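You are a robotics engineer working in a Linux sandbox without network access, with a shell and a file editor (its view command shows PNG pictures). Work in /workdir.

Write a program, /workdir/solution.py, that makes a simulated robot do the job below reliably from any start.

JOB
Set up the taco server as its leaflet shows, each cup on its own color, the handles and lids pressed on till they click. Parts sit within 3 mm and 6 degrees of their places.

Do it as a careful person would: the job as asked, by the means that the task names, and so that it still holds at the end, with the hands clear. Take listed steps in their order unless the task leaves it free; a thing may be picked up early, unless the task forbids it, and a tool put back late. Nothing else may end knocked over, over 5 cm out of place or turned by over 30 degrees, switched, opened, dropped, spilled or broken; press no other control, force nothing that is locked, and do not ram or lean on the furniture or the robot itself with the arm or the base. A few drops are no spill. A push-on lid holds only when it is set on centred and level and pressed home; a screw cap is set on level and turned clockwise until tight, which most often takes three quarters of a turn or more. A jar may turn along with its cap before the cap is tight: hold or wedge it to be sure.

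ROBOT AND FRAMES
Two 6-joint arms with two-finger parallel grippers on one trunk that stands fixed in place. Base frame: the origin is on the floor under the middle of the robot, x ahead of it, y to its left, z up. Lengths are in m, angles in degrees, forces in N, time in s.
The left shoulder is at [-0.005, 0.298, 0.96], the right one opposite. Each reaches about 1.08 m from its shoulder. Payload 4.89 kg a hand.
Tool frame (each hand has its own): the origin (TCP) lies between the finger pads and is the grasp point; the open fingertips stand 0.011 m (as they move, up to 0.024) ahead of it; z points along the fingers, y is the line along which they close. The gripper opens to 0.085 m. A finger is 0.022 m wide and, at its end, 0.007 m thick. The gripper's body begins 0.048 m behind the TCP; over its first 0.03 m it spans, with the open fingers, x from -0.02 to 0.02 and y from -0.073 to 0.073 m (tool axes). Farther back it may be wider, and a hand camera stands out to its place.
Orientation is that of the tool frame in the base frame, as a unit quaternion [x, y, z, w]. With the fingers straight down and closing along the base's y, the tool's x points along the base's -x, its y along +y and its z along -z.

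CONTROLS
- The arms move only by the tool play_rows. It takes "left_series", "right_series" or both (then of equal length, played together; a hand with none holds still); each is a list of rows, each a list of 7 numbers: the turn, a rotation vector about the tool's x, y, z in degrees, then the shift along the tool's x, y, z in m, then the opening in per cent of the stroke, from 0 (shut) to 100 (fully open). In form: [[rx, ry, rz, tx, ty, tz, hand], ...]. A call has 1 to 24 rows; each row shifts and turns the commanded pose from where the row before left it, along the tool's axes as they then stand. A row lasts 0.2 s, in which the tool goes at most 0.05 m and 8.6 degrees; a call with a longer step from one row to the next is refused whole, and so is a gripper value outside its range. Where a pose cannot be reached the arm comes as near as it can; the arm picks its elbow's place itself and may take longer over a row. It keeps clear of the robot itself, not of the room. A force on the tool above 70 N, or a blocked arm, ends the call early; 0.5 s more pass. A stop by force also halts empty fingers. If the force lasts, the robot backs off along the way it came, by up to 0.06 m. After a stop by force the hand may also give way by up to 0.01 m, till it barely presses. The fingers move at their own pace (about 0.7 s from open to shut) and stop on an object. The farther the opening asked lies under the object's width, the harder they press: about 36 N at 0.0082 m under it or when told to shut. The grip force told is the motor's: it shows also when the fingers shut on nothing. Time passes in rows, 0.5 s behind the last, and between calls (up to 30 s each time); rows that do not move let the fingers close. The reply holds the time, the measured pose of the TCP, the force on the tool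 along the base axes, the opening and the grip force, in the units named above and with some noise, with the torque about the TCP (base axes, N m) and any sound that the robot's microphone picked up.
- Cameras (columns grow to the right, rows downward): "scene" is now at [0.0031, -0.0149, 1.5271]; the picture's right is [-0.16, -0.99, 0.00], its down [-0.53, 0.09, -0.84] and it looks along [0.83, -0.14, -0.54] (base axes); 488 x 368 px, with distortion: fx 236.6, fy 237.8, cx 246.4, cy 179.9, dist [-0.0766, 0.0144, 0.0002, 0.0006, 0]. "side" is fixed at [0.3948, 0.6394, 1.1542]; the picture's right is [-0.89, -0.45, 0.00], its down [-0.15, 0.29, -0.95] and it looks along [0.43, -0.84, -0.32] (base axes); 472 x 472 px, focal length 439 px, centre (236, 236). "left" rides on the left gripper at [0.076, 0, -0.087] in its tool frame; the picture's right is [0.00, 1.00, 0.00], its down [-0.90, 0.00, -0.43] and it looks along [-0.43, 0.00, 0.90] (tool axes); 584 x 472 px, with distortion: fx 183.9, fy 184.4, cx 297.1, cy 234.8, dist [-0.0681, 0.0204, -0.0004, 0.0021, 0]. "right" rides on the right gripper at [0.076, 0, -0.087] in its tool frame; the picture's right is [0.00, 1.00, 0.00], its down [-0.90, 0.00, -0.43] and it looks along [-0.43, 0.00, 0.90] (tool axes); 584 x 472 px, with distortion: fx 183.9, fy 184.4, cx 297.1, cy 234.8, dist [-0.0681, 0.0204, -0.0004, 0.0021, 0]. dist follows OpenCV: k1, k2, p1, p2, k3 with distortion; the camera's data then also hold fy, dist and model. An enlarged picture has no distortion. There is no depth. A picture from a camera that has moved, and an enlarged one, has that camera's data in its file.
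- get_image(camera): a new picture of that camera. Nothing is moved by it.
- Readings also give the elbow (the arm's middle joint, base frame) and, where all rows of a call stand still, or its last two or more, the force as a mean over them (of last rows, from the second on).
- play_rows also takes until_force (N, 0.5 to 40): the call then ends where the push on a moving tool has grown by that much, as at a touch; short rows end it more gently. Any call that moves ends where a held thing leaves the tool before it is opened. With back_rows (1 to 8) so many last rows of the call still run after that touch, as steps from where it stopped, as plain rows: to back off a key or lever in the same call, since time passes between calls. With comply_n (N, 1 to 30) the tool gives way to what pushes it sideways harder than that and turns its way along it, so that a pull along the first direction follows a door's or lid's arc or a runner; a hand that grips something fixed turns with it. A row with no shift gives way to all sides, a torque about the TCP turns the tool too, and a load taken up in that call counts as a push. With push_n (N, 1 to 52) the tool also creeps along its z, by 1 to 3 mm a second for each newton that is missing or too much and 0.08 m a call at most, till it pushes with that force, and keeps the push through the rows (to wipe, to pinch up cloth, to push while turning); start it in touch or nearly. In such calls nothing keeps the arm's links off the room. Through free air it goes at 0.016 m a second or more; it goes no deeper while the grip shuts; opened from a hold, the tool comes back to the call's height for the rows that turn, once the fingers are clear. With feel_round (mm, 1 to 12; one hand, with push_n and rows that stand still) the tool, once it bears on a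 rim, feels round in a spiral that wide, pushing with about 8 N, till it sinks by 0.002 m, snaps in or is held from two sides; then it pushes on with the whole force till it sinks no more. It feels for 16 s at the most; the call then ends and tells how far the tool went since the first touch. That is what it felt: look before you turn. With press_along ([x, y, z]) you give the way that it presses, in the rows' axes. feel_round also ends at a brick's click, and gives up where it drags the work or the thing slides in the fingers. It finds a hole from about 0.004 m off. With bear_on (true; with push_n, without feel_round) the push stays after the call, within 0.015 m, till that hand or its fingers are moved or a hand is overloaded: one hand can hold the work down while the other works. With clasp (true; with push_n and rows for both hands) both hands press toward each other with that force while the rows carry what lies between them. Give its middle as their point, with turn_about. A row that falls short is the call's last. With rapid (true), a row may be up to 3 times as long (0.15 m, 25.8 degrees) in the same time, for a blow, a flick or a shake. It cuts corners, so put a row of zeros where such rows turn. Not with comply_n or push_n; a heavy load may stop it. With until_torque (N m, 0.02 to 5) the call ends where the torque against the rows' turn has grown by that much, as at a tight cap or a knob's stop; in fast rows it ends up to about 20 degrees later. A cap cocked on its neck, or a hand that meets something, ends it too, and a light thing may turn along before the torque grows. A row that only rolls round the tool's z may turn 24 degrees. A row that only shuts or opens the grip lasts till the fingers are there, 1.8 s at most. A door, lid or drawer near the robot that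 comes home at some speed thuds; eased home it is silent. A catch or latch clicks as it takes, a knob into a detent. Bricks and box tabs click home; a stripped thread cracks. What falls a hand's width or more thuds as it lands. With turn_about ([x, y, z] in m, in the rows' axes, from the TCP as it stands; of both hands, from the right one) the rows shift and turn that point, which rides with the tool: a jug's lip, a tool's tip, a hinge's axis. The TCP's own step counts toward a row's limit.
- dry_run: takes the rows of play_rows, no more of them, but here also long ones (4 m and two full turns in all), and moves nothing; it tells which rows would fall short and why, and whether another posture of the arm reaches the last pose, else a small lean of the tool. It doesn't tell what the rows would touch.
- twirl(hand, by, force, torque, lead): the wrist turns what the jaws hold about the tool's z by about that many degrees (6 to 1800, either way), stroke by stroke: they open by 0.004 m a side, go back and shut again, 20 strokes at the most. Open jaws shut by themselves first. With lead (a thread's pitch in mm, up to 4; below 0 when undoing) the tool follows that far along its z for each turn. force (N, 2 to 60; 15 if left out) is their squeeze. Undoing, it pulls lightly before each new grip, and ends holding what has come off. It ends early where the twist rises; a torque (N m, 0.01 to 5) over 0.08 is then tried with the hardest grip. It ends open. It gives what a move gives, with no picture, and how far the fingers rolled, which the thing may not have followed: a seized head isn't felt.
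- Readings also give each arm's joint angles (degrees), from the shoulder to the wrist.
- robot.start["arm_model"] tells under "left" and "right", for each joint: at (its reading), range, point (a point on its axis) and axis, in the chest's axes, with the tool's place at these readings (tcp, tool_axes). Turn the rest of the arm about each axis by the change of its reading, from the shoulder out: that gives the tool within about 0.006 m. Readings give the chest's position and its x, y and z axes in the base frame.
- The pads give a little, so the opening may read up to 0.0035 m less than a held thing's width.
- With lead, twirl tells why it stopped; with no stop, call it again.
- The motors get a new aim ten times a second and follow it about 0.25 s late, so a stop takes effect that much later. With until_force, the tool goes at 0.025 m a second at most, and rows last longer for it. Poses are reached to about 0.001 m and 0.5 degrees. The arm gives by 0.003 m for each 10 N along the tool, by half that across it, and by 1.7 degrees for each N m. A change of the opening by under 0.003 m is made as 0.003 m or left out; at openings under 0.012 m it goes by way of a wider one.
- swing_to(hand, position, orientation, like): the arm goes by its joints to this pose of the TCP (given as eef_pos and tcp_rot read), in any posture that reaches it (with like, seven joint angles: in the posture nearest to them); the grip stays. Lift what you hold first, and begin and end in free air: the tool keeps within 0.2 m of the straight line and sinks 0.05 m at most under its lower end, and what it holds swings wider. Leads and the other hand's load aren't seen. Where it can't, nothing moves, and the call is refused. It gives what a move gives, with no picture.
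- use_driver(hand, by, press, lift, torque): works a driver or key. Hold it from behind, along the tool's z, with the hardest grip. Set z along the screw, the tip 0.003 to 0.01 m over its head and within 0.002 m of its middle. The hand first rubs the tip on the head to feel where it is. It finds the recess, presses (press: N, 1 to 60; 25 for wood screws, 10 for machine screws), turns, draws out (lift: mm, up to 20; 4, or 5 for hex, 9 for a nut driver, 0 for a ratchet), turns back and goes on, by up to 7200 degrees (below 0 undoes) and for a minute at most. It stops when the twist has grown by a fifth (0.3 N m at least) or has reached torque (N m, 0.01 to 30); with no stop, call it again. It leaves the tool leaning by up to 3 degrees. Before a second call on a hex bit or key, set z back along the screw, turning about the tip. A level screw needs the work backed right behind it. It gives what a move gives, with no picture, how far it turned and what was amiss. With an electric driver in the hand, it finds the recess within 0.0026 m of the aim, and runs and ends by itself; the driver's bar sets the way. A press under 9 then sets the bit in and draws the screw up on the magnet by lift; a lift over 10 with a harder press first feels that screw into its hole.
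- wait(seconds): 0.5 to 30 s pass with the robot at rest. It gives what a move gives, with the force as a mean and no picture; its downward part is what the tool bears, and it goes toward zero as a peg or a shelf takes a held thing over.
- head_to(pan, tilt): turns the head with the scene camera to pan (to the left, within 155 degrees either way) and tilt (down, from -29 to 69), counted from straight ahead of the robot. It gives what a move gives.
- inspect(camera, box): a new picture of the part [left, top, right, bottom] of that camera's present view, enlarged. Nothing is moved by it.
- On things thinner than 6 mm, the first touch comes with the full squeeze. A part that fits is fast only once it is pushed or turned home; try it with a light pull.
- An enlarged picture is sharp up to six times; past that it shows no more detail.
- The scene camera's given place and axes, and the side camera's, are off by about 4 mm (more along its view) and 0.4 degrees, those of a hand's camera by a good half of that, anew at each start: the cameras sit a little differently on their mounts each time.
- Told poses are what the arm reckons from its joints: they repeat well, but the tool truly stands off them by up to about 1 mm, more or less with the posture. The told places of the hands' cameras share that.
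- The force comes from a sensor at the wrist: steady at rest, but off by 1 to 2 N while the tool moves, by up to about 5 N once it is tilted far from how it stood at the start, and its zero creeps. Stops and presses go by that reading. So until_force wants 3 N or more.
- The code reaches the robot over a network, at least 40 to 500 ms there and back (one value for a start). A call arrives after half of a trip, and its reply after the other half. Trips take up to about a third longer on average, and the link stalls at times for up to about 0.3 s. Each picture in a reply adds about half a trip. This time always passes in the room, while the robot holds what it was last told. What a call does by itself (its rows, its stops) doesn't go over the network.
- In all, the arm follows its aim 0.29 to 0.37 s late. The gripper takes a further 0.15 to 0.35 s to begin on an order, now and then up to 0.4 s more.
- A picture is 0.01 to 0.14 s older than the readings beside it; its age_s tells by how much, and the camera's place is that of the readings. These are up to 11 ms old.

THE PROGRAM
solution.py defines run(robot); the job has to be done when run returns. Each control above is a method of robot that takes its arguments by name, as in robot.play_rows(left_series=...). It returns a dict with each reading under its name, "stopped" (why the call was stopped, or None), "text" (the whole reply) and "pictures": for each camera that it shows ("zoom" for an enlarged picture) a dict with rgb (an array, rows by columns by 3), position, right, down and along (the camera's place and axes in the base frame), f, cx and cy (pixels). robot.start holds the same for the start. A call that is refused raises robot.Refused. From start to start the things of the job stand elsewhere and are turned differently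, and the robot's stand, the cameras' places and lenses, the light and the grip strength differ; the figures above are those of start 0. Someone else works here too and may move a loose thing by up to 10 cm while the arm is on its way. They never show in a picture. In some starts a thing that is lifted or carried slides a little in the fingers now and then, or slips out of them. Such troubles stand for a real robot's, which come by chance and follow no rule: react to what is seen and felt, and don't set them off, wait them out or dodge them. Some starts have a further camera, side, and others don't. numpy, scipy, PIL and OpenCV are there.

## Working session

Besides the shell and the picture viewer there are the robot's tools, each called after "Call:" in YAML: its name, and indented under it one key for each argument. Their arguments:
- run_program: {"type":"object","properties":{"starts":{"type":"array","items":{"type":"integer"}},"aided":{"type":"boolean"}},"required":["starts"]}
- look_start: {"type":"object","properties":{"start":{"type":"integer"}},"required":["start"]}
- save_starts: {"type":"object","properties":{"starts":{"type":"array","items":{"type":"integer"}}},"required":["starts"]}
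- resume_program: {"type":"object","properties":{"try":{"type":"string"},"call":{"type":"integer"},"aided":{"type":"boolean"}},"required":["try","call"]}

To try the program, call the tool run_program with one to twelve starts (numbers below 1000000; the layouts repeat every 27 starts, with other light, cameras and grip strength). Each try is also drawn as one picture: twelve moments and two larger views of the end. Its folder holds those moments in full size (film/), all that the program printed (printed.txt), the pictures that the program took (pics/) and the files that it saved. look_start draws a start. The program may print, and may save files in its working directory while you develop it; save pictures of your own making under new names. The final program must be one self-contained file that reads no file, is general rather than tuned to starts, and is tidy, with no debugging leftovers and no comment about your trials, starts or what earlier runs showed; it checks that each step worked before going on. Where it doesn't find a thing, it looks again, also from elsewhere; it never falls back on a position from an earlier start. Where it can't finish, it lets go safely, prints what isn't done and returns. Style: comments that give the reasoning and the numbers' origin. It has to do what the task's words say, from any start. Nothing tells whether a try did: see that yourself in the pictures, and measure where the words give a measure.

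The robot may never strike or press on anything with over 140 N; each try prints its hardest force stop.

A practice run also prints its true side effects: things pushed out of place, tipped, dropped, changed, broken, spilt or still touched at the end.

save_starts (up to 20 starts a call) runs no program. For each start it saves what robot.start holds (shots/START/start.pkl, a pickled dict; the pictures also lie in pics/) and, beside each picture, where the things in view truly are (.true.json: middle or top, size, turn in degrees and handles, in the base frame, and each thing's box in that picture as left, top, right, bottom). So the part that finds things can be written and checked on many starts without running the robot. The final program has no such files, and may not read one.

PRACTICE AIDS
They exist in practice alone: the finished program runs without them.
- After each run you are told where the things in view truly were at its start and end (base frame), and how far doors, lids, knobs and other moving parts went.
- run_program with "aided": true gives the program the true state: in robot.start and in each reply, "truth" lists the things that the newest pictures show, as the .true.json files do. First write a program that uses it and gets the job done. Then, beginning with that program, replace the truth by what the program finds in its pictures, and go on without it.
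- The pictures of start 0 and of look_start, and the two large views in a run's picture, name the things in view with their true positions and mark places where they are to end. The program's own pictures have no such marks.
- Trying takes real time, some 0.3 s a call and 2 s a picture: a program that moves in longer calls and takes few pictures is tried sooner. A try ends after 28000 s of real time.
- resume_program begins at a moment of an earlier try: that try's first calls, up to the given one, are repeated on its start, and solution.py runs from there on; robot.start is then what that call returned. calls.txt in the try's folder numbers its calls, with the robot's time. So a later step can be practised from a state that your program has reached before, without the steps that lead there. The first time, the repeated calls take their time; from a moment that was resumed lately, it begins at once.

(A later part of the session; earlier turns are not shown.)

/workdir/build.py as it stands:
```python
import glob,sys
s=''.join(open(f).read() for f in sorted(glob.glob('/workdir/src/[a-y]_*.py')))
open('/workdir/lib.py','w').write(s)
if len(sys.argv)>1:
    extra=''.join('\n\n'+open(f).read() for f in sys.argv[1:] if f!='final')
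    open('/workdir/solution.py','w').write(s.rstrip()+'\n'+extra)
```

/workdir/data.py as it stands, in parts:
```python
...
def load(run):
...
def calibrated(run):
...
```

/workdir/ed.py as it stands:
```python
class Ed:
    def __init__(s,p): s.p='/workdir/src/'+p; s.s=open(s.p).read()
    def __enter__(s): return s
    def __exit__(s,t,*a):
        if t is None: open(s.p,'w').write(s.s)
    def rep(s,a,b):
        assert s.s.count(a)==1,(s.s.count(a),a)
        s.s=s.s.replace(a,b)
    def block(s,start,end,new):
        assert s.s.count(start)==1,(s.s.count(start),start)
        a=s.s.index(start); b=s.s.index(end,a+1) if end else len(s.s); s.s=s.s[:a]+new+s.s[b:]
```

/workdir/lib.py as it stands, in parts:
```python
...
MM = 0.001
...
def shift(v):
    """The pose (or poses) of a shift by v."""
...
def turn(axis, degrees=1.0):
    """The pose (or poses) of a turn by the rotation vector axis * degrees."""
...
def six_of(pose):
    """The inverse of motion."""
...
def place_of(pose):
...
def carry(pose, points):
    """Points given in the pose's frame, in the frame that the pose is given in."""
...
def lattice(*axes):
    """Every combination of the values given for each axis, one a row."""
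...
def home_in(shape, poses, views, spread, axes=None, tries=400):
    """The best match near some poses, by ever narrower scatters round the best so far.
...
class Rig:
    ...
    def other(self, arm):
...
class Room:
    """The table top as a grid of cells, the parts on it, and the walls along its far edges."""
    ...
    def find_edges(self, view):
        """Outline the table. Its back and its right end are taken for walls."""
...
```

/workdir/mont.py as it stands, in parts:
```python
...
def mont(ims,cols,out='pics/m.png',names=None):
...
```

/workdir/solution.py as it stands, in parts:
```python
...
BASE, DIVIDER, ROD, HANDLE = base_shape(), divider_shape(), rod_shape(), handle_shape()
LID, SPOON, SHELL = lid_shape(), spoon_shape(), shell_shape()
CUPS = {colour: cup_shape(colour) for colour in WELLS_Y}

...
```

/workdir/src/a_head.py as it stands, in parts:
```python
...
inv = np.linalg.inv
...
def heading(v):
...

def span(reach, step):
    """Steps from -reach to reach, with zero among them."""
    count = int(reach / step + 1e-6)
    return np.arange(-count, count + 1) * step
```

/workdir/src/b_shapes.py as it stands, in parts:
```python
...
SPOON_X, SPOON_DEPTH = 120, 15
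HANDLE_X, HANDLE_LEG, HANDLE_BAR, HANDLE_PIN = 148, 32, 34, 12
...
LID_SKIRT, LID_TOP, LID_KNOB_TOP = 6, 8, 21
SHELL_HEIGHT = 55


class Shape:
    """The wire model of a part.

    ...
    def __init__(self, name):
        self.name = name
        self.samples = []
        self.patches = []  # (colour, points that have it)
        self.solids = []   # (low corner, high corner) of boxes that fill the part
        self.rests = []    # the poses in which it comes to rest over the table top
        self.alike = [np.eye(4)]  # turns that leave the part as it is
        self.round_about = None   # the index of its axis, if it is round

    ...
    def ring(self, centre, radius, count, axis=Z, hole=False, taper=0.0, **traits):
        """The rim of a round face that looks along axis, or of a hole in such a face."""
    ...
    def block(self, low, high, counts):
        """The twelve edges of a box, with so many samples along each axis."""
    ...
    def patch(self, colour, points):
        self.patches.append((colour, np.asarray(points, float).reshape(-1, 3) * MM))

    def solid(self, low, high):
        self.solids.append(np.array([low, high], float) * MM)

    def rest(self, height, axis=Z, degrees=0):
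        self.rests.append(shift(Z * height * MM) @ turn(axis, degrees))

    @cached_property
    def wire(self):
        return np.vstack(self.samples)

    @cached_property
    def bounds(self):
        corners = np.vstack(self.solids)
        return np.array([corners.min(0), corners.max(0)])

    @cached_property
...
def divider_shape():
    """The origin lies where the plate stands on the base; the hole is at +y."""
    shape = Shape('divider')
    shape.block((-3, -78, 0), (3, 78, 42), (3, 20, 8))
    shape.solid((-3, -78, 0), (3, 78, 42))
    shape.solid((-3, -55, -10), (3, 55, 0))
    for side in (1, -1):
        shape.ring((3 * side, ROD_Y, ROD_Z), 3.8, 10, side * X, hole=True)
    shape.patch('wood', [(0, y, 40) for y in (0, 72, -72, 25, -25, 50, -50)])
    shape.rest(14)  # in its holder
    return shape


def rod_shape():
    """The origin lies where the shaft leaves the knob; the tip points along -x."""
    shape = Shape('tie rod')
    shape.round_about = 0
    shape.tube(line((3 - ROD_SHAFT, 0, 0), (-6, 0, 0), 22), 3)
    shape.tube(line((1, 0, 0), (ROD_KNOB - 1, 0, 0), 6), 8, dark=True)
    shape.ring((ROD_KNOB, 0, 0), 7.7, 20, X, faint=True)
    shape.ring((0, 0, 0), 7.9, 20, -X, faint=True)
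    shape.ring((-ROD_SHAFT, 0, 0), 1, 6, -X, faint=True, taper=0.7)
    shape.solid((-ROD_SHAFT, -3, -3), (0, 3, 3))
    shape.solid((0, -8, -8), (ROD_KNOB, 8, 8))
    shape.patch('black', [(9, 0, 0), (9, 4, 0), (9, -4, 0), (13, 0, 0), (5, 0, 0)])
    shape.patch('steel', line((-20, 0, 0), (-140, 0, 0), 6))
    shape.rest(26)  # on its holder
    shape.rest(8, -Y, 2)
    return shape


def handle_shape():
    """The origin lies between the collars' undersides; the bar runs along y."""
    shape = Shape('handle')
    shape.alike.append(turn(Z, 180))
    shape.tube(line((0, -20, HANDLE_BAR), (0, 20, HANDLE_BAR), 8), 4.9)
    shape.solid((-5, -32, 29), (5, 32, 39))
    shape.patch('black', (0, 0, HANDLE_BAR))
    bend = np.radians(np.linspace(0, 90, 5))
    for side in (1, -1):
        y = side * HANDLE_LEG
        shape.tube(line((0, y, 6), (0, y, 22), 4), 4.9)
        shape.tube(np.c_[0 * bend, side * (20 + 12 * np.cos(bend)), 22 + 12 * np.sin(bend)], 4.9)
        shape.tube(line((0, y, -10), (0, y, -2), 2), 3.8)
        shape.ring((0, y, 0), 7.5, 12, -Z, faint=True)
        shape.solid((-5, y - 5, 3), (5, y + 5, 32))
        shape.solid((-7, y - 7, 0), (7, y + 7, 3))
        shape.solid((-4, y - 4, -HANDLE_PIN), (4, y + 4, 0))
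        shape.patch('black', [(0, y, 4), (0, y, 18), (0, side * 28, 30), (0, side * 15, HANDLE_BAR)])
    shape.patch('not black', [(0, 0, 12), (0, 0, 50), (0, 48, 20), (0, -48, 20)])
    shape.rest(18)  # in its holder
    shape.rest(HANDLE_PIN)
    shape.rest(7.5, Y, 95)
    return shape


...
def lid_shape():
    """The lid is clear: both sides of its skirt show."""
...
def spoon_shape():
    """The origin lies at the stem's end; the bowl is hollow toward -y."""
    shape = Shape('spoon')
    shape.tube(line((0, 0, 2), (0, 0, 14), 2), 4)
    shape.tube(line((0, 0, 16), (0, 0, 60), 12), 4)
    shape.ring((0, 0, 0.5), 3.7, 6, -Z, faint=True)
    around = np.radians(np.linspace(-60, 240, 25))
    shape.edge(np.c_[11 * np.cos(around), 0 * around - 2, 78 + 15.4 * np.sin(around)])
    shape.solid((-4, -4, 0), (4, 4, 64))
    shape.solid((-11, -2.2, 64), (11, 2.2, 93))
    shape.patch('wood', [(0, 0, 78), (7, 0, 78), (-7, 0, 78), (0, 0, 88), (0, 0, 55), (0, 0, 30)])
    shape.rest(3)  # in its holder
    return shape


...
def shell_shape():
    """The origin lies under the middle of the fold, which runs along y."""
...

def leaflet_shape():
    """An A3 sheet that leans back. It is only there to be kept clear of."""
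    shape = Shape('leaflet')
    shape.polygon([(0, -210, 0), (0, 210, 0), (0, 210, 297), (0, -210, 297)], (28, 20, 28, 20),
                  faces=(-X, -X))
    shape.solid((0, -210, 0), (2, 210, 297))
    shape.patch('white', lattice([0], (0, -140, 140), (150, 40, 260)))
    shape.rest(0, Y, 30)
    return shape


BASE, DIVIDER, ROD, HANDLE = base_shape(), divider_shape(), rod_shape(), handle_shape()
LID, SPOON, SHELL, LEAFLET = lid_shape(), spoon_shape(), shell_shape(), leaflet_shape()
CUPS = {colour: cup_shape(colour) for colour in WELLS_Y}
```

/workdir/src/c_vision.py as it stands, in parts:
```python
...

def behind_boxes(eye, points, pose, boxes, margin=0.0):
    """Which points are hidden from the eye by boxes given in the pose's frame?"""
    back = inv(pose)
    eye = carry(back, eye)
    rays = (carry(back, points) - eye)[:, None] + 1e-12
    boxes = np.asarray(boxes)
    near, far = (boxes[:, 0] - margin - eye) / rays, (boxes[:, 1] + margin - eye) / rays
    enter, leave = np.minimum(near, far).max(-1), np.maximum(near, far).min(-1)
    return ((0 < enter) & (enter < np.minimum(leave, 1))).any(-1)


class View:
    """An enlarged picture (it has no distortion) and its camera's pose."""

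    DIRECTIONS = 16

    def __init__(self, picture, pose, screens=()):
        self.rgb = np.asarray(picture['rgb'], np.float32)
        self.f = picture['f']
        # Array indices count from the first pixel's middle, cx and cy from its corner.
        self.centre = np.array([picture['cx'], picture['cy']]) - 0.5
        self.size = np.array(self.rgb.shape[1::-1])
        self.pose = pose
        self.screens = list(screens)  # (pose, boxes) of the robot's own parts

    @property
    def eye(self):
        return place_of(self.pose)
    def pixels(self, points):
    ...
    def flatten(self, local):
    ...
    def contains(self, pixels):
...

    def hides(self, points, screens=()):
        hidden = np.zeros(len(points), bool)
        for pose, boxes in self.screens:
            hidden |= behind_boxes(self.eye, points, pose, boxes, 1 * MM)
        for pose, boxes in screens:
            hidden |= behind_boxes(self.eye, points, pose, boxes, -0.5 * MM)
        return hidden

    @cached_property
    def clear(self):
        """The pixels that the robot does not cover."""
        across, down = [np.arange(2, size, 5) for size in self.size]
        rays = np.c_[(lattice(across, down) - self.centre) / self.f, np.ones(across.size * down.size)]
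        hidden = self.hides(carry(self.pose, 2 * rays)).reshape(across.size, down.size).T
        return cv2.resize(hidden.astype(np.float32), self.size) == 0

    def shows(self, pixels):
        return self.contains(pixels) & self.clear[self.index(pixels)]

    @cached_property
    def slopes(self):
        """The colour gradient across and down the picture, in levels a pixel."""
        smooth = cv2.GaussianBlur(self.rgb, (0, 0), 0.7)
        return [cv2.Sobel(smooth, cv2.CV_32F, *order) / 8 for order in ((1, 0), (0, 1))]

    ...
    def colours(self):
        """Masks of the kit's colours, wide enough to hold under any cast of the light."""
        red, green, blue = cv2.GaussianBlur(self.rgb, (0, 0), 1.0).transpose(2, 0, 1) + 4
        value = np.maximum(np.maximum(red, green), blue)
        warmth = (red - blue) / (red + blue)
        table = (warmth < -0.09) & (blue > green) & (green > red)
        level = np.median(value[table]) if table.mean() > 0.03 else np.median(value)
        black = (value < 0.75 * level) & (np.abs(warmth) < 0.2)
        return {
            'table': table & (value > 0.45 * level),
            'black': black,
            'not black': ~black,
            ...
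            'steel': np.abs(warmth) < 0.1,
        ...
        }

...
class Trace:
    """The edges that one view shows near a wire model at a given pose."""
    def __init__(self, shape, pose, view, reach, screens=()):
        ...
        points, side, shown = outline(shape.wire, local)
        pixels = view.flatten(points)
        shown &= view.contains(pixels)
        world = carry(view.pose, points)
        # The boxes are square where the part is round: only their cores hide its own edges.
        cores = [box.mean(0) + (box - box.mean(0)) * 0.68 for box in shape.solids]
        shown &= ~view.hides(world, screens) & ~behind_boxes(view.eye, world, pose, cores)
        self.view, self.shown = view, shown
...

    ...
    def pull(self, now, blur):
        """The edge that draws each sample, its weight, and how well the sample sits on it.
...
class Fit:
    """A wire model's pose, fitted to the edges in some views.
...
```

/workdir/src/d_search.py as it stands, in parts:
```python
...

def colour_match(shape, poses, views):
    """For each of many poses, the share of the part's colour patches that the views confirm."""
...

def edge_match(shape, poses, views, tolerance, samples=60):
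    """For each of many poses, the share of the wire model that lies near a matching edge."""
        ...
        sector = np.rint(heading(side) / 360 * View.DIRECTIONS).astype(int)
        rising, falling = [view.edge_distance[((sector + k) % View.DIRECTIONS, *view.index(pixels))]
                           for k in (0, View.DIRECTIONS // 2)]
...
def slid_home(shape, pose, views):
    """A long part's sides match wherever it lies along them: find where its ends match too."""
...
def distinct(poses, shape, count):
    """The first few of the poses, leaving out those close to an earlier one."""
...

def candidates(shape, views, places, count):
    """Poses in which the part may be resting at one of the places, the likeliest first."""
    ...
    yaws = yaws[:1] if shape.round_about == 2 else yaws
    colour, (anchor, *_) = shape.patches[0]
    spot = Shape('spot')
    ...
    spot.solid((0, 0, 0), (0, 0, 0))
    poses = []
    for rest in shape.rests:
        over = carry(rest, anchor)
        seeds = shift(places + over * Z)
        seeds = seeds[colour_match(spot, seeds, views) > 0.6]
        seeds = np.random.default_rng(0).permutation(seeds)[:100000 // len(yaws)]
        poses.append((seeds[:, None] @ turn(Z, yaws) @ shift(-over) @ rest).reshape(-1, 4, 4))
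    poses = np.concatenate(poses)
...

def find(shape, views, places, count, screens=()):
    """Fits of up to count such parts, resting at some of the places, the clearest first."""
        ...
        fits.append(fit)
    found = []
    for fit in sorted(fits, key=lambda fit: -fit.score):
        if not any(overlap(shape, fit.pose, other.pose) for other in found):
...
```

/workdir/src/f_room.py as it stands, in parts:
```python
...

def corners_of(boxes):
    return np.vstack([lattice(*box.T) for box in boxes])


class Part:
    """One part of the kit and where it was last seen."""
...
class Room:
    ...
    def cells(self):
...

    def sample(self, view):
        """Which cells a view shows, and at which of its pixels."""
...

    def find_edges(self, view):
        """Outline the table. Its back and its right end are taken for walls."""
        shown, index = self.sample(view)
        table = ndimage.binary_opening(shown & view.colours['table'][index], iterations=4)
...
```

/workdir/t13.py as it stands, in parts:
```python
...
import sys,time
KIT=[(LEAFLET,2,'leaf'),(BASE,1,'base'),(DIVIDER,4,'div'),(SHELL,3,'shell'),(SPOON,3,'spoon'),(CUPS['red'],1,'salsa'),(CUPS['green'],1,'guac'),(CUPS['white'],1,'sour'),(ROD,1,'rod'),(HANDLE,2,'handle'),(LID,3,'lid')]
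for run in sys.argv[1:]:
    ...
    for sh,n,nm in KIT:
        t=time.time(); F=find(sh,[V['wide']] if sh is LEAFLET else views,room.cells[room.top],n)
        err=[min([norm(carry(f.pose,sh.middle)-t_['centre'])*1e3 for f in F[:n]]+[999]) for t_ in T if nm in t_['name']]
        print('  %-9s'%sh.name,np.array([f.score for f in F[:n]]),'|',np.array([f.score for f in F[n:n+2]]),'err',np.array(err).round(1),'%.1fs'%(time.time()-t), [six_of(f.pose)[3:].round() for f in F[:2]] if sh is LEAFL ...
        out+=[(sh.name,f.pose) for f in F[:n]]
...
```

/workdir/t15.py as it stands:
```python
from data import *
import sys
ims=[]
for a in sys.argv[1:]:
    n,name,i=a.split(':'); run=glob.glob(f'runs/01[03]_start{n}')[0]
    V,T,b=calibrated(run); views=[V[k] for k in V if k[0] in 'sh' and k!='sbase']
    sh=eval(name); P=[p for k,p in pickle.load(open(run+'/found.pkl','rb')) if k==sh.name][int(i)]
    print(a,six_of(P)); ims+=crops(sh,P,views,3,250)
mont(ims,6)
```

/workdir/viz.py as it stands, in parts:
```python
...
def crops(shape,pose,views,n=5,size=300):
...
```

View /workdir/pics/m.png

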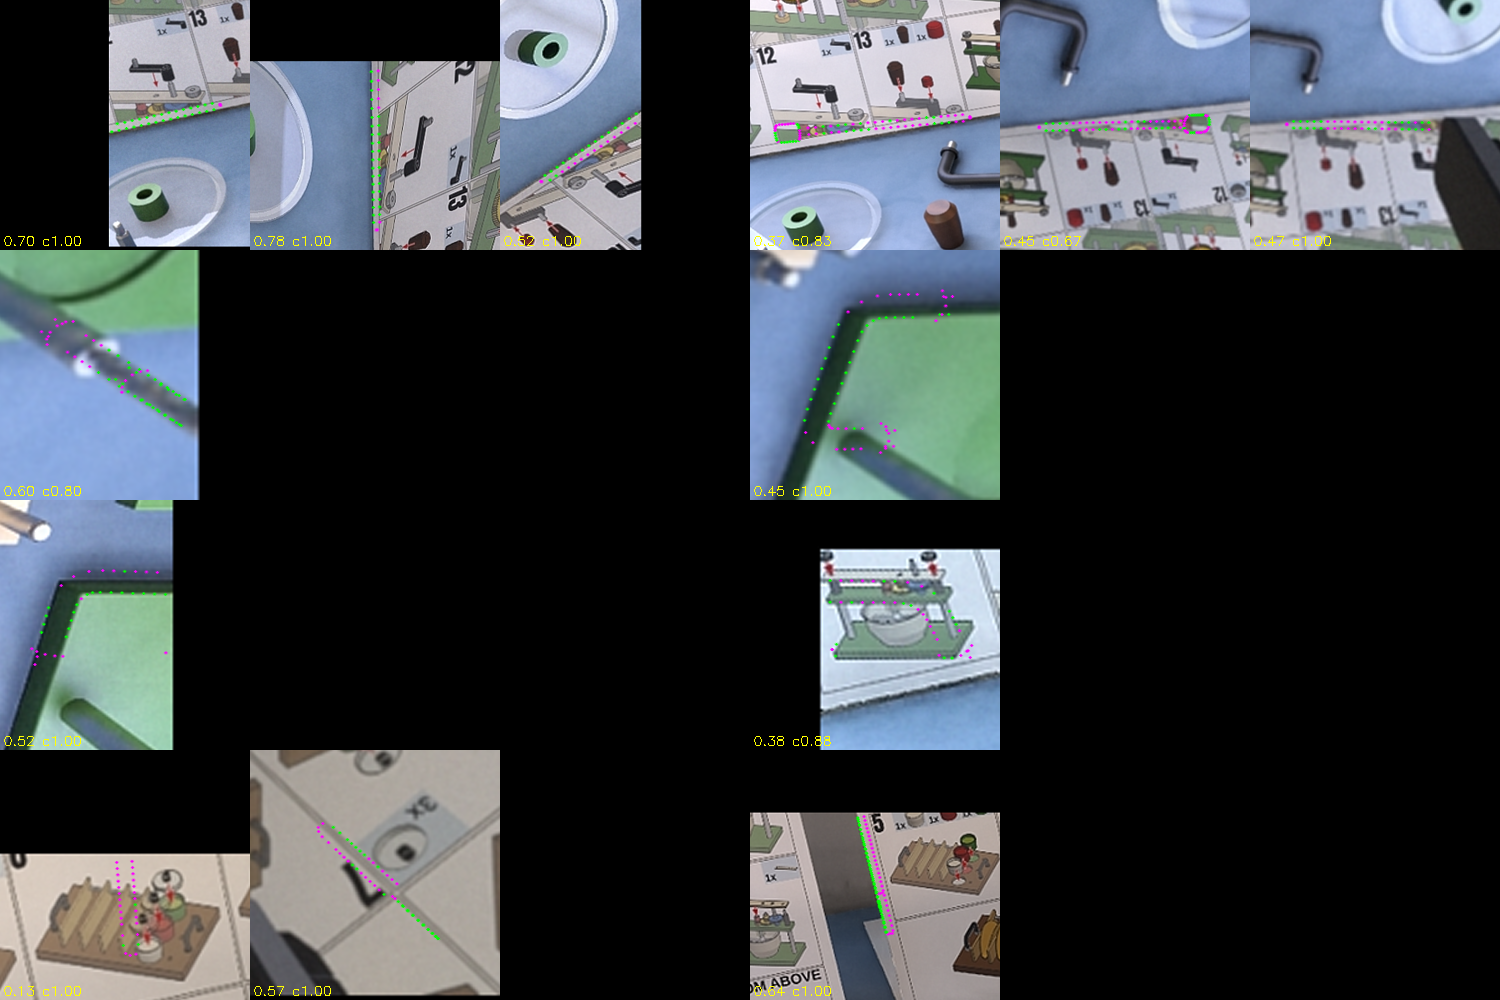

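```bash
cd /workdir; cat > t16.py <<'E'
from data import *
from scipy.optimize import minimize
def make(p):
    L,W,H=p; s=Shape('b'); s.block((-L,-W,-H),(L,W,0),(24,8,1)); s.solid((-L,-W,-H),(L,W,0)); return s
V,T,b=calibrated('runs/013_start17'); views=[V[k] for k in V if k[0] in 'shc']
p=np.array([160,31,18.]); P=shift([.938,-.33,b[2,3]-.002])@turn(Z,-90)
P=home_in(make(p),P[None],views,[.01,.01,0,0,0,1])
for blur in (4,2,1,.5):
    f=Fit(make(p),P,views,[.01,.01,.001,.01,.01,2],reach=4*MM)
    def cost(p):
        h=[]
        for v in views:
            tr=Trace(make(p),f.pose,v,3*blur*MM); h.append(tr.pull(np.zeros(len(tr.points)),blur*MM)[2])
        return -np.concatenate(h).mean()
    r=minimize(cost,p,method='Nelder-Mead',options=dict(initial_simplex=np.vstack([p,p+np.eye(3)*blur]),maxfev=60)); p=r.x; P=f.pose
    print(p,r.fun,six_of(P)*[1e3,1e3,1e3,1,1,1],b[2,3]*1e3)
ims=[]
for k in ('h11','h21'):
    g=V[k].pixels(carry(P,lattice(np.arange(-170,170,.25),np.arange(-40,40,.25),[0])*MM)).reshape(1360,320,2).transpose(1,0,2).astype(np.float32)
    ims.append(cv2.remap(V[k].rgb,np.ascontiguousarray(g),None,cv2.INTER_CUBIC).clip(0,255))
mont(ims,1)
E
python3 t16.py
```

```text
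[159.9   31.9   15.18] -0.7968384966477872 [ 925.19 -330.54  758.52   -0.     -0.    -89.92] 760.5370658737314
[159.91  31.87  18.53] -0.7176167957550545 [ 926.02 -330.49  758.41   -0.     -0.    -89.95] 760.5370658737314
[159.94  31.91  18.48] -0.6539915596789692 [ 926.09 -330.51  758.71   -0.     -0.    -89.91] 760.5370658737314
[159.91  31.96  18.44] -0.6236026104599515 [ 926.11 -330.5   758.73   -0.     -0.    -89.91] 760.5370658737314
```

View /workdir/pics/m.png

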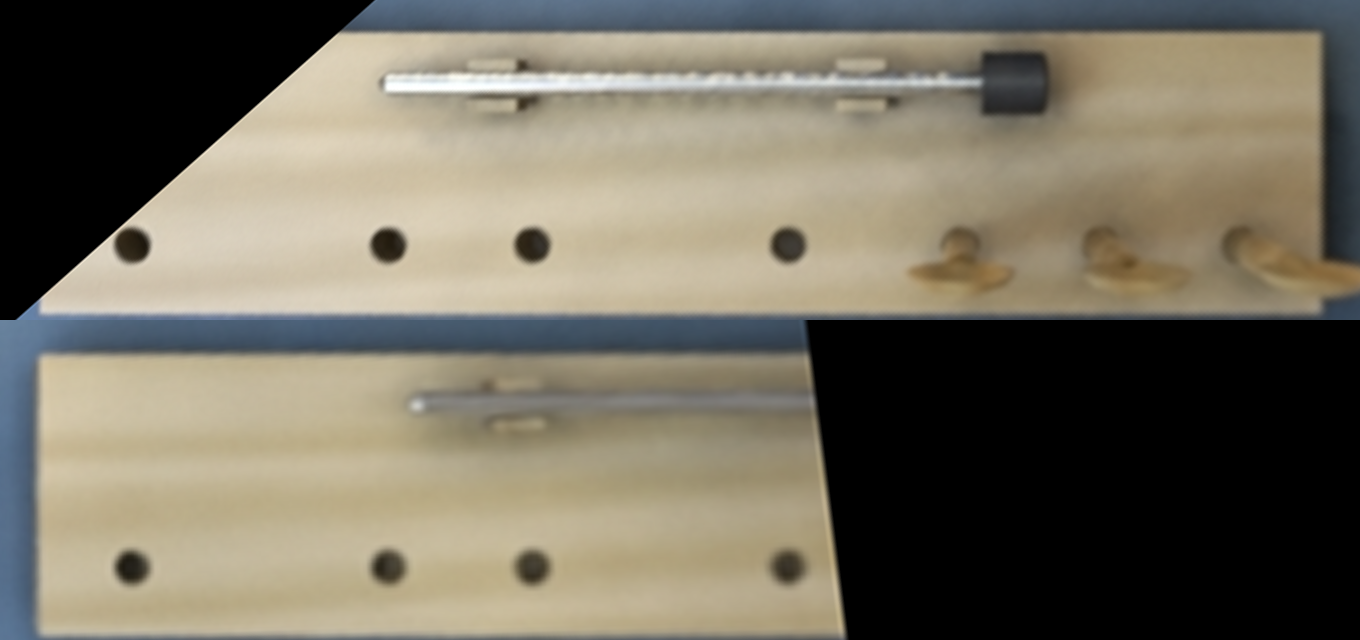

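```bash
cd /workdir; python3 - <<'E'
from ed import Ed
with Ed('b_shapes.py') as e:
    e.rep("SHELL_HEIGHT = 55\n","""SHELL_HEIGHT = 55
# The board that the rod, the handles and the spoons come on, from the middle of its top.
BOARD_THICK = 18
BOARD_ROD, BOARD_HANDLES, BOARD_SPOONS, BOARD_ROW = (75, -22, 8), (-105, -5), (70, 105, 140), 18
""")
    e.rep("def leaflet_shape():",'''def board_shape():
    shape = Shape('board')
    shape.block((-160, -35, -BOARD_THICK), (160, 35, 0), (24, 10, 1))
    shape.solid((-160, -35, -BOARD_THICK), (160, 35, 0))
    for x in (-45, 45):
        shape.solid((x - 6, -28, 0), (x + 6, -16, 5))  # the rod's rests
    for x, leg in lattice(BOARD_HANDLES, (-HANDLE_LEG, HANDLE_LEG)):
        shape.ring((x + leg, BOARD_ROW, 0), 4.3, 10, hole=True, darker=1)
    for x in BOARD_SPOONS:
        shape.ring((x, BOARD_ROW, 0), 4.3, 10, hole=True, darker=1)
    shape.patch('wood', [(x, -5, 0) for x in (0, -150, 150, -100, 100, -50, 50)])
    shape.twins.append(turn(Z, 180))
    shape.rest(BOARD_THICK)
    return shape


def leaflet_shape():''')
    e.rep("        self.round_about = None","        self.twins = [np.eye(4)]  # turns that only a close look tells apart\n        self.round_about = None")
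    e.rep("    shape.rest(14)  # in its holder\n","    shape.twins.append(turn(Z, 180))\n    shape.rest(14)  # in its stand\n")
    e.rep("shape.rest(26)  # on its holder","shape.rest(BOARD_THICK + BOARD_ROD[2])")
    e.rep("shape.rest(18)  # in its holder","shape.rest(BOARD_THICK)")
    e.rep("shape.rest(3)  # in its holder","shape.twins.append(turn(Z, 180))\n    shape.rest(BOARD_THICK - SPOON_DEPTH)")
    e.rep("LID, SPOON, SHELL, LEAFLET = lid_shape(), spoon_shape(), shell_shape(), leaflet_shape()","LID, SPOON, SHELL = lid_shape(), spoon_shape(), shell_shape()\nBOARD, LEAFLET = board_shape(), leaflet_shape()")
with Ed('a_head.py') as e:
    e.rep("def span(","""def corners_of(boxes):
    return np.vstack([lattice(*box.T) for box in boxes])


def span(""")
with Ed('c_vision.py') as e:
    e.block("def behind_boxes","class View",'''def ray_share(eye, points, pose, boxes, margin=0.0):
    """At what share of the way from the eye to each point does the sight meet one of the boxes?"""
    back = inv(pose)
    eye = carry(back, eye)
    rays = (carry(back, points) - eye)[:, None] + 1e-12
    boxes = np.asarray(boxes)
    near, far = (boxes[:, 0] - margin - eye) / rays, (boxes[:, 1] + margin - eye) / rays
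    enter, leave = np.minimum(near, far).max(-1), np.maximum(near, far).min(-1)
    return np.where((0 < enter) & (enter < leave), enter, np.inf).min(-1)


''')
    e.rep("        self.screens = list(screens)  # (pose, boxes) of the robot's own parts\n","""        self.screens = list(screens)  # (pose, boxes) of the robot's own parts
        self.depth = np.full(self.size[::-1] // self.BLOCK + 1, np.inf)  # of what blocks the sight
        self.block(screens, 2 * MM)
""")
    e.rep("    DIRECTIONS = 16\n","    DIRECTIONS = 16\n    BLOCK = 5  # pixels\n")
    e.block("    def hides(","    @cached_property\n    def slopes",'''    def hides(self, points, screens=()):
        shares = [ray_share(self.eye, points, *screen, 1 * MM) for screen in self.screens]
        shares += [ray_share(self.eye, points, *screen, -0.5 * MM) for screen in screens]
        return np.min(shares, 0, initial=np.inf) < 1

    def block(self, screens, margin=0.0):
        """Note boxes that block the sight, for the quick test of many points."""
        rows, columns = [(np.arange(count) + 0.5) * self.BLOCK for count in self.depth.shape]
        flat = (lattice(rows, columns)[:, ::-1] - self.centre) / self.f
        ahead = carry(self.pose, np.c_[flat, np.ones(len(flat))])
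        for pose, boxes in screens:
            pixels = self.pixels(carry(pose, corners_of(boxes)))
            if (pixels.max(0) > 0).all() and (pixels.min(0) < self.size).all():
                depth = ray_share(self.eye, ahead, pose, boxes, margin)
                self.depth = np.minimum(self.depth, depth.reshape(self.depth.shape))

    def spot(self, local):
        """Which points, given in the camera's frame, are in sight, and their array indices."""
        pixels = self.flatten(local)
        rows, columns = self.index(pixels)
        free = local[..., 2] < self.depth[rows // self.BLOCK, columns // self.BLOCK] + 3 * MM
        return self.contains(pixels) & free, (rows, columns)

''')
    e.rep("~behind_boxes(view.eye, world, pose, cores)","(ray_share(view.eye, world, pose, cores) > 1)")
    e.rep("(np.abs(warmth) < 0.2)\n","(np.abs(warmth) < 0.2) & (green < 0.56 * (red + blue))\n")
with Ed('d_search.py') as e:
    e.block("def colour_match","def edge_match",'''def colour_share(colour, points, views):
    """For each of many sets of points, the share that has the colour where it is in sight."""
    right, seen = np.zeros((2, len(points)))
    middles = points.mean(1)
    for view in views:
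        near = view.contains(view.pixels(middles))
        if near.any():
            shown, index = view.spot(carry(inv(view.pose), points[near].reshape(-1, 3)))
            seen[near] += shown.reshape(near.sum(), -1).mean(1)
            right[near] += (shown & view.colours[colour][index]).reshape(near.sum(), -1).mean(1)
    # What is barely in sight is not confirmed.
    return right / np.maximum(seen, 0.7 * min(len(views), 2))


def colour_match(shape, poses, views):
    """For each of many poses, how well the views confirm the part's colours, from 0 to 1."""
    shares = [colour_share(colour, carry(poses, points), views)
              for colour, points in shape.patches.items()]
    return np.prod(shares, 0) ** (1 / len(shares))


''')
    e.rep("""        pixels = view.flatten(points)
        shown = facing & view.shows(pixels)
""","""        shown, index = view.spot(points)
        shown &= facing
""")
    e.rep("*view.index(pixels))]","*index)]")
    e.block("    colour, (anchor, *_)","    poses = []\n","    colour, (anchor, *_) = next(iter(shape.patches.items()))\n")
    e.rep("""        seeds = shift(places + over * Z)
        seeds = seeds[colour_match(spot, seeds, views) > 0.6]
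        seeds = np.random.default_rng(0).permutation(seeds)[:100000 // len(yaws)]
""","""        seeds = places + over * Z
        seeds = seeds[colour_share(colour, seeds[:, None], views) > 0.55]
        seeds = shift(np.random.default_rng(0).permutation(seeds)[:100000 // len(yaws)])
""")
    e.block("def find(","    found = []\n",'''def find(shape, views, places, count, screens=(), hints=()):
    """Fits of such parts, resting at some of the places or hinted at, the clearest first."""
    poses, tolerance = candidates(shape, views, places, 2 * count + 8)
    spread = [tolerance, tolerance, 0, 0, 0, np.degrees(tolerance / shape.radius)]
    slack = [tolerance, tolerance, 2 * MM, 2, 2, 5]
    fits = []
    for pose in [*hints, *poses]:
        near = [view for view in views if view.contains(view.pixels(carry(pose, shape.middle)))]
        pose = home_in(shape, pose[None], near, spread, tries=160)
        fit = Fit(shape, pose, near, slack, reach=0.6 * tolerance, screens=screens)
        if fit.score > 0.25:
            pose = slid_home(shape, fit.pose, near)
            fit = max((Fit(shape, pose @ twin, near, slack, reach=2 * MM, screens=screens)
                       for twin in shape.twins), key=lambda fit: fit.score)
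        fit.score *= colour_match(shape, fit.pose[None], near)[0]
        fits.append(fit)
''')
with Ed('b_shapes.py') as e:
    e.rep("self.patches = []  # (colour, points that have it)","self.patches = {}  # colour: points that have it; a search starts from the very first")
    e.rep("        self.patches.append((colour, np.asarray(points, float).reshape(-1, 3) * MM))","        self.patches[colour] = np.vstack([*self.patches.get(colour, ()), np.multiply(points, MM)])")
with Ed('f_room.py') as e:
    e.block("def corners_of","class Part","")
    e.block("    def sample(","    def find_edges","")
    e.s=e.s.replace("self.sample(view)","view.spot(carry(inv(view.pose), self.cells))")
E
python3 build.py; python3 - <<'E'
s=open('t13.py').read()
s=s.replace("(DIVIDER,4,'div')","(BOARD,1,'board'),(DIVIDER,4,'div')").replace("out=[]","out=[]; scr=[]; H={}")
s=s.replace("room.cells[room.top],n)","""room.cells[room.top],n,scr,H.get(sh,()))
        new=[(f.pose,sh.solids) for f in F[:n]]; scr+=new
        for v in views: v.block(new)
        if sh is BOARD:
            P=F[0].pose; print('  board yaw',heading(P[:3,0]).round()); H={ROD:[P@shift(np.array(BOARD_ROD)*MM)],SPOON:[P@shift(np.array([x,18,-15])*MM) for x in BOARD_SPOONS],HANDLE:[P@shift(np.array([x,18,0])*MM)@turn(Z,90) for x in BOARD_HANDLES]}""")
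s=s.replace("[six_of(f.pose)[3:].round() for f in F[:2]] if sh is LEAFLET else ''","[int(heading(f.pose[:3,0])) for f in F[:n]] if sh in (DIVIDER,SPOON) else ''")
open('t13.py','w').write(s)
E
cat > t13.sh <<'E'
(python3 t13.py runs/010_start0 runs/013_start{2,9,11} > o1.txt 2>&1 &  python3 t13.py runs/013_start{1,7,13,17} > o2.txt 2>&1; wait); cat o1.txt o2.txt | grep -v "^runs" | sort -s -k1,1 > o.txt
E
bash t13.sh; grep -v "cup\|base\|leaf\|shell\|lid" o.txt
```

```text
  board yaw -90.0
  board     [0.81] | [0.69 0.25] err [] 9.4s 
  board yaw -89.0
  board     [0.61] | [0.24] err [] 5.3s 
  board yaw -89.0
  board     [0.66] | [0.66] err [] 5.6s 
  board yaw -86.0
  board     [0.91] | [0.65 0.16] err [] 6.6s 
  board yaw -87.0
  board     [0.72] | [0.7 0.6] err [] 8.6s 
  board yaw 90.0
  board     [0.78] | [0.71 0.68] err [] 8.4s 
  board yaw -90.0
  board     [0.76] | [0.21] err [] 4.4s 
  board yaw -90.0
  board     [0.8] | [0.39 0.08] err [] 8.5s 
  divider   [0.69 0.68 0.66 0.61] | [0.31 0.29] err [0.8 0.2 0.4 0.9] 7.5s [-97, 82, -97, -97]
  divider   [0.76 0.68 0.65 0.64] | [0.28 0.28] err [0.8 0.4 0.5 0.7] 7.4s [-85, -85, -85, -85]
  divider   [0.62 0.6  0.6  0.59] | [0.22] err [1.1 0.7 0.6 0.5] 7.2s [-106, -106, 73, -106]
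  divider   [0.7  0.69 0.68 0.6 ] | [0.41 0.3 ] err [1.4 1.3 1.2 1. ] 6.7s [-103, -103, -103, -103]
  divider   [0.66 0.65 0.65 0.64] | [0.3  0.15] err [1.7 1.1 1.2 1.7] 7.4s [-78, -78, -78, -78]
  divider   [0.8  0.69 0.67 0.65] | [] err [0.9 0.8 0.2 0.2] 7.8s [-86, -86, -86, 93]
  divider   [0.75 0.66 0.6  0.59] | [0.31] err [1.  1.  0.9 0.6] 6.5s [-93, -93, -93, 86]
  divider   [0.77 0.76 0.67 0.64] | [] err [0.3 0.9 0.5 0.6] 8.4s [-93, -93, -93, -93]
  handle    [0.6  0.44] | [0.38 0.2 ] err [4.9] 7.9s 
  handle    [0.7 0.4] | [0.22 0.02] err [2.1] 7.1s 
  handle    [0.61 0.3 ] | [0.22 0.04] err [1.1] 9.5s 
  handle    [0.74 0.41] | [0.41 0.3 ] err [1.6] 7.3s 
  handle    [0.7  0.47] | [0.21 0.12] err [2.1] 9.5s 
  handle    [0.73 0.41] | [0.39 0.36] err [1.1] 7.6s 
  handle    [0.63 0.57] | [0.35 0.2 ] err [0.8] 9.5s 
  handle    [0.49 0.4 ] | [0.29 0.25] err [1.] 7.1s 
  spoon     [0.88 0.81 0.78] | [0.51 0.48] err [1.6 1.8 1.5] 5.5s [-89, -89, -90]
  spoon     [0.84 0.8  0.72] | [0.42 0.41] err [1.9 2.1 1.9] 5.2s [-89, -89, -89]
  spoon     [0.82 0.76 0.62] | [0.44 0.43] err [1.2 1.3 2. ] 5.2s [-91, -88, -86]
  spoon     [0.73 0.72 0.66] | [0.61 0.53] err [ 1.4 34.8  1.4] 5.4s [-89, -91, -13]
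  spoon     [0.74 0.71 0.49] | [0.45 0.41] err [ 0.8  1.  34.5] 6.8s [-92, -93, -163]
  spoon     [0.71 0.65 0.47] | [0.42 0.41] err [ 0.6  0.5 35.5] 5.4s [-82, -82, -4]
  spoon     [0.85 0.84 0.82] | [0.46 0.35] err [0.7 0.6 0.8] 4.9s [-89, -89, -91]
  spoon     [0.89 0.87 0.86] | [0.52 0.42] err [0.9 1.5 1.4] 5.8s [-89, -88, -89]
  tie rod   [0.4] | [0.31 0.  ] err [3.] 7.0s 
  tie rod   [0.38] | [0.31] err [1.5] 10.8s 
  tie rod   [0.42] | [0.33 0.13] err [2.4] 5.0s 
  tie rod   [0.56] | [0.4  0.32] err [506.6] 4.8s 
  tie rod   [0.45] | [0.4  0.34] err [155.4] 7.5s 
  tie rod   [0.47] | [0.35 0.1 ] err [1.5] 9.9s 
  tie rod   [0.34] | [0.29 0.  ] err [2.6] 5.1s 
  tie rod   [0.48] | [0.32] err [2.2] 5.4s 
```

```bash
cd /workdir; grep "leaf" o.txt; python3 t15.py 11:BOARD:0 1:BOARD:0 7:BOARD:0 11:ROD:0 13:ROD:0 0:HANDLE:1
```

```text
  leaflet   [0.79 0.58] | [0.47 0.41] err [] 1.4s 
  leaflet   [0.78 0.61] | [0.31] err [] 1.5s 
  leaflet   [0.73 0.57] | [] err [] 1.2s 
  leaflet   [0.65 0.62] | [0.55 0.31] err [] 1.1s 
  leaflet   [0.78 0.63] | [0.48] err [] 1.4s 
  leaflet   [0.7  0.57] | [0.27] err [] 1.3s 
  leaflet   [0.78 0.39] | [] err [] 1.5s 
  leaflet   [0.63 0.52] | [0.27] err [] 1.0s 
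11:BOARD:0 [  0.75  -0.37   0.76  -0.4   -0.33 -86.07]
1:BOARD:0 [  0.8   -0.32   0.76   0.22  -0.72 -87.37]
7:BOARD:0 [ 0.74 -0.33  0.76 -0.44  0.44 90.14]
11:ROD:0 [  1.01   0.04   0.75   0.07   0.1  -90.06]
13:ROD:0 [  0.91  -0.4    0.77   1.37   0.9  -90.53]
0:HANDLE:1 [   0.96    0.16    0.74 -128.47   14.35  111.64]
```

View /workdir/pics/m.png

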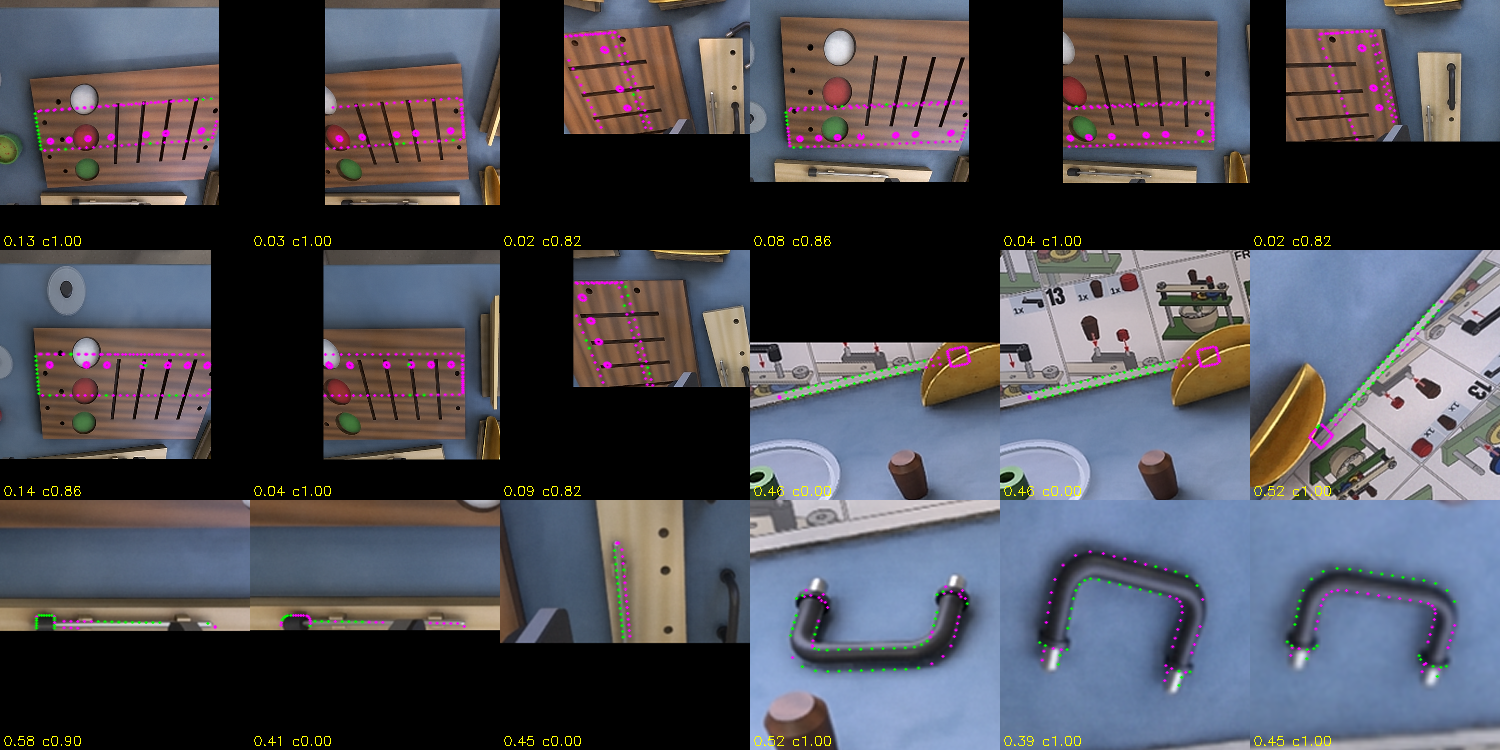

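```bash
cd /workdir; python3 - <<'E'
from ed import Ed
with Ed('d_search.py') as e:
    e.block("def candidates(",None,'''def sunk_share(points, others, margin=-1 * MM):
    """For each set of points, the share that lies inside the boxes of other parts."""
    inside = np.zeros(points.shape[:-1], bool)
    for pose, boxes in others:
        local = carry(inv(pose), points.reshape(-1, 3)).reshape(points.shape)
        for low, high in boxes:
            inside |= ((local > low - margin) & (local < high + margin)).all(-1)
    return inside.mean(-1)


def candidates(shape, views, places, others, tolerance):
    """Poses in which the part may be resting at one of the places, the likeliest first."""
    yaws = np.arange(0, 360, min(np.degrees(2.5 * tolerance / shape.radius), 20))
    yaws = yaws[:1] if shape.round_about == 2 else yaws
    colour, (anchor, *_) = next(iter(shape.patches.items()))
    poses = []
    for rest in shape.rests:
        over = carry(rest, anchor)
        seeds = places + over * Z
        seeds = seeds[colour_share(colour, seeds[:, None], views) > 0.55]
        seeds = seeds[sunk_share(seeds[:, None], others) == 0]
        seeds = shift(np.random.default_rng(0).permutation(seeds)[:60000 // len(yaws)])
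        poses.append((seeds[:, None] @ turn(Z, yaws) @ shift(-over) @ rest).reshape(-1, 4, 4))
    poses = np.concatenate(poses)
    colours = colour_match(shape, poses, views)
    poses, colours = poses[colours > 0.6], colours[colours > 0.6]
    for samples, kept in ((20, 3000), (70, 1000)):
        best = np.argsort(-colours * edge_match(shape, poses, views, tolerance, samples))[:kept]
        poses, colours = poses[best], colours[best]
    return poses[sunk_share(carry(poses, shape.wire[::4, :3]), others) < 0.2]


def find(shape, views, places, count, others=(), hints=()):
    """Fits of such parts, resting at some of the places or as hinted, the clearest first.

    others holds the poses and boxes of the parts that are known already.
    """
    tolerance = max(3 * MM, 0.03 * shape.radius)  # about half the step between the poses tried
    poses = distinct(candidates(shape, views, places, others, tolerance), shape, 2 * count + 8)
    spread = [tolerance, tolerance, 0, 0, 0, np.degrees(tolerance / shape.radius)]
    slack = [tolerance, tolerance, 0.3 * MM, 0.5, 0.5, 5]
    fits = []
    for i, pose in enumerate([*hints, *poses]):
        near = [view for view in views if view.contains(view.pixels(carry(pose, shape.middle)))]
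        pose = home_in(shape, pose[None], near, spread, tries=160) if i >= len(hints) else pose
        fit = Fit(shape, pose, near, slack, reach=0.6 * tolerance, screens=others)
        if fit.score < 0.2:
            continue
        pose = slid_home(shape, fit.pose, near)
        fit = max((Fit(shape, pose @ twin, near, slack, reach=2 * MM, screens=others)
                   for twin in shape.twins), key=lambda fit: fit.score)
        in_sight = np.any([trace.shown for trace in fit.traces], 0).mean()
        fit.score *= colour_match(shape, fit.pose[None], near)[0] * min(in_sight / 0.5, 1)
        fit.score *= 1.4 if i < len(hints) else 1
        fits.append(fit)
    found = []
    for fit in sorted(fits, key=lambda fit: -fit.score):
        taken = [(other.pose, [shape.bounds]) for other in found]
        if sunk_share(carry(fit.pose, shape.wire[:, :3]), taken, 0.1 * shape.radius) < 0.25:
            found.append(fit)
    return found


''')
with Ed('b_shapes.py') as e:
    e.rep("    shape.solid((0, -210, 0), (2, 210, 297))\n","    shape.solid((-5, -210, 0), (10, 210, 297))\n")
E
python3 build.py; bash t13.sh; grep -v "cup\|base\|shell\|lid\|yaw\|divid" o.txt
```

```text
  board     [0.81] | [] err [] 5.6s 
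  board     [0.62] | [0.25] err [] 4.3s 
  board     [0.66] | [] err [] 3.8s 
  board     [0.65] | [] err [] 3.0s 
  board     [0.69] | [] err [] 5.0s 
  board     [0.69] | [] err [] 4.2s 
  board     [0.76] | [] err [] 3.3s 
  board     [0.81] | [] err [] 5.7s 
  handle    [0.39 0.38] | [0.16 0.12] err [6.3] 5.4s 
  handle    [0.97 0.39] | [0.14] err [1.4] 6.4s 
  handle    [0.86 0.28] | [] err [0.8] 8.2s 
  handle    [1.11 0.43] | [] err [1.5] 6.2s 
  handle    [1.05 0.39] | [0.19] err [1.9] 6.0s 
  handle    [1.12 0.4 ] | [0.18] err [0.6] 5.3s 
  handle    [0.53 0.46] | [0. 0.] err [2.6] 7.8s 
  handle    [0.51 0.4 ] | [0.22 0.13] err [0.7] 5.3s 
  leaflet   [0.78 0.55] | [0.36 0.27] err [] 1.0s 
  leaflet   [0.79 0.56] | [0.32 0.29] err [] 1.0s 
  leaflet   [0.69 0.52] | [0.32] err [] 1.0s 
  leaflet   [0.58 0.55] | [0.52 0.29] err [] 0.8s 
  leaflet   [0.77 0.55] | [0.48 0.34] err [] 1.0s 
  leaflet   [0.69 0.27] | [] err [] 0.8s 
  leaflet   [0.78 0.47] | [] err [] 1.0s 
  leaflet   [0.71 0.26] | [] err [] 0.9s 
  spoon     [1.23 1.15 1.07] | [0.47 0.38] err [1.7 1.8 1.9] 3.0s [-89, -89, -89]
  spoon     [1.15 1.13 1.01] | [0.41 0.35] err [1.8 2.1 2. ] 3.4s [-89, -88, -89]
  spoon     [1.09 1.08 0.88] | [0.41 0.41] err [0.8 1.3 1.1] 3.8s [-87, -88, -87]
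  spoon     [1.17 1.16 1.14] | [0.54 0.4 ] err [1.6 1.6 1.4] 3.5s [-90, -89, -90]
  spoon     [1.17 1.13 1.1 ] | [0.44 0.42] err [0.7 0.7 0.8] 3.8s [-92, -93, -93]
  spoon     [1.12 1.12 0.99] | [0.38 0.37] err [0.4 0.6 0.9] 3.9s [-82, -82, -81]
  spoon     [1.17 1.17 1.11] | [0.59 0.37] err [0.6 0.7 0.9] 3.2s [-89, -89, -90]
  spoon     [1.25 1.2  1.18] | [0.5  0.37] err [1.  1.2 1.1] 3.3s [-90, -89, -89]
  tie rod   [0.58] | [0.32 0.12] err [1.4] 3.6s 
  tie rod   [0.44] | [0.25 0.  ] err [2.] 4.2s 
  tie rod   [0.55] | [0.3  0.19] err [1.2] 6.9s 
  tie rod   [0.44] | [0.3 0. ] err [0.8] 4.4s 
  tie rod   [0.57] | [0.43 0.34] err [3.2] 4.7s 
  tie rod   [0.63] | [0.3] err [0.9] 3.8s 
  tie rod   [0.55] | [0.29 0.16] err [0.9] 6.8s 
  tie rod   [0.62] | [0.27] err [0.7] 4.7s 
```

```bash
cd /workdir; python3 - <<'E'
from ed import Ed
with Ed('d_search.py') as e:
    e.rep("[:60000 // len(yaws)])","[:10 ** 6 // (len(views) + 2) // len(yaws)])")
with Ed('b_shapes.py') as e:
    e.rep("    shape.patch('white', lattice([0], (0, -140, 140), (150, 40, 260)))\n","""    shape.patch('not table', lattice([0], (0, -195, 195), (15, 70, 150)))
    shape.patch('table', lattice([-15], (-230, 230), (0, 50)))
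""")
with Ed('c_vision.py') as e:
    e.rep("        black = (value <","        table &= value > 0.45 * level\n        black = (value <")
    e.rep("            'table': table & (value > 0.45 * level),\n","            'table': table,\n            'not table': ~table,\n")
E
python3 build.py; cat > t17.py <<'E'
from data import *
ims=[]
for run in sorted(glob.glob('runs/01[03]*')):
    V,T,b=calibrated(run); room=Room(None,b[2,3]-.02); room.find_edges(V['wide'])
    F=find(LEAFLET,[V['wide']],room.cells[room.top],2)
    print(run,[(round(float(f.score),2),place_of(f.pose)[:2].round(3).tolist(),int(heading(f.pose[:3,0]))) for f in F[:3]],room.walls[0][0][1].round(3))
    if len(ims)<18:
      views=[V[k] for k in ['s11','h11']]
      P=[p for k,p in pickle.load(open(run+'/found.pkl','rb')) if k=='tie rod'][0]; ims+=[c[100:-100] for c in crops(ROD,P,views,2,450)]
mont(ims,4)
E
python3 t17.py
```

```text
runs/010_start0 [(0.78, [1.017, 0.209], 1), (0.5, [1.05, -0.357], 5), (0.27, [1.127, 0.209], 2)] -0.764
runs/013_start1 [(0.77, [1.023, 0.159], 0), (0.62, [1.059, -0.335], -4), (0.56, [1.069, 0.155], 0)] -0.817
runs/013_start11 [(0.72, [1.019, 0.109], 1), (0.6, [1.065, 0.105], 0), (0.55, [1.067, -0.358], 0)] -0.852
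runs/013_start13 [(0.78, [1.021, 0.158], 1), (0.58, [1.056, -0.32], -5), (0.55, [1.067, 0.156], 0)] -0.816
runs/013_start17 [(0.8, [1.018, 0.159], 0), (0.5, [1.071, -0.345], -1), (0.3, [1.097, 0.154], 3)] -0.812
runs/013_start2 [(0.79, [1.015, 0.16], 1), (0.59, [1.04, -0.358], 1), (0.57, [1.06, 0.157], 0)] -0.808
runs/013_start7 [(0.74, [1.016, 0.159], 1), (0.61, [1.062, -0.395], 2), (0.55, [1.062, 0.156], 2)] -0.818
runs/013_start9 [(0.74, [1.02, 0.158], 0), (0.58, [1.027, -0.324], 1), (0.18, [0.988, 0.211], -26)] -0.824
```

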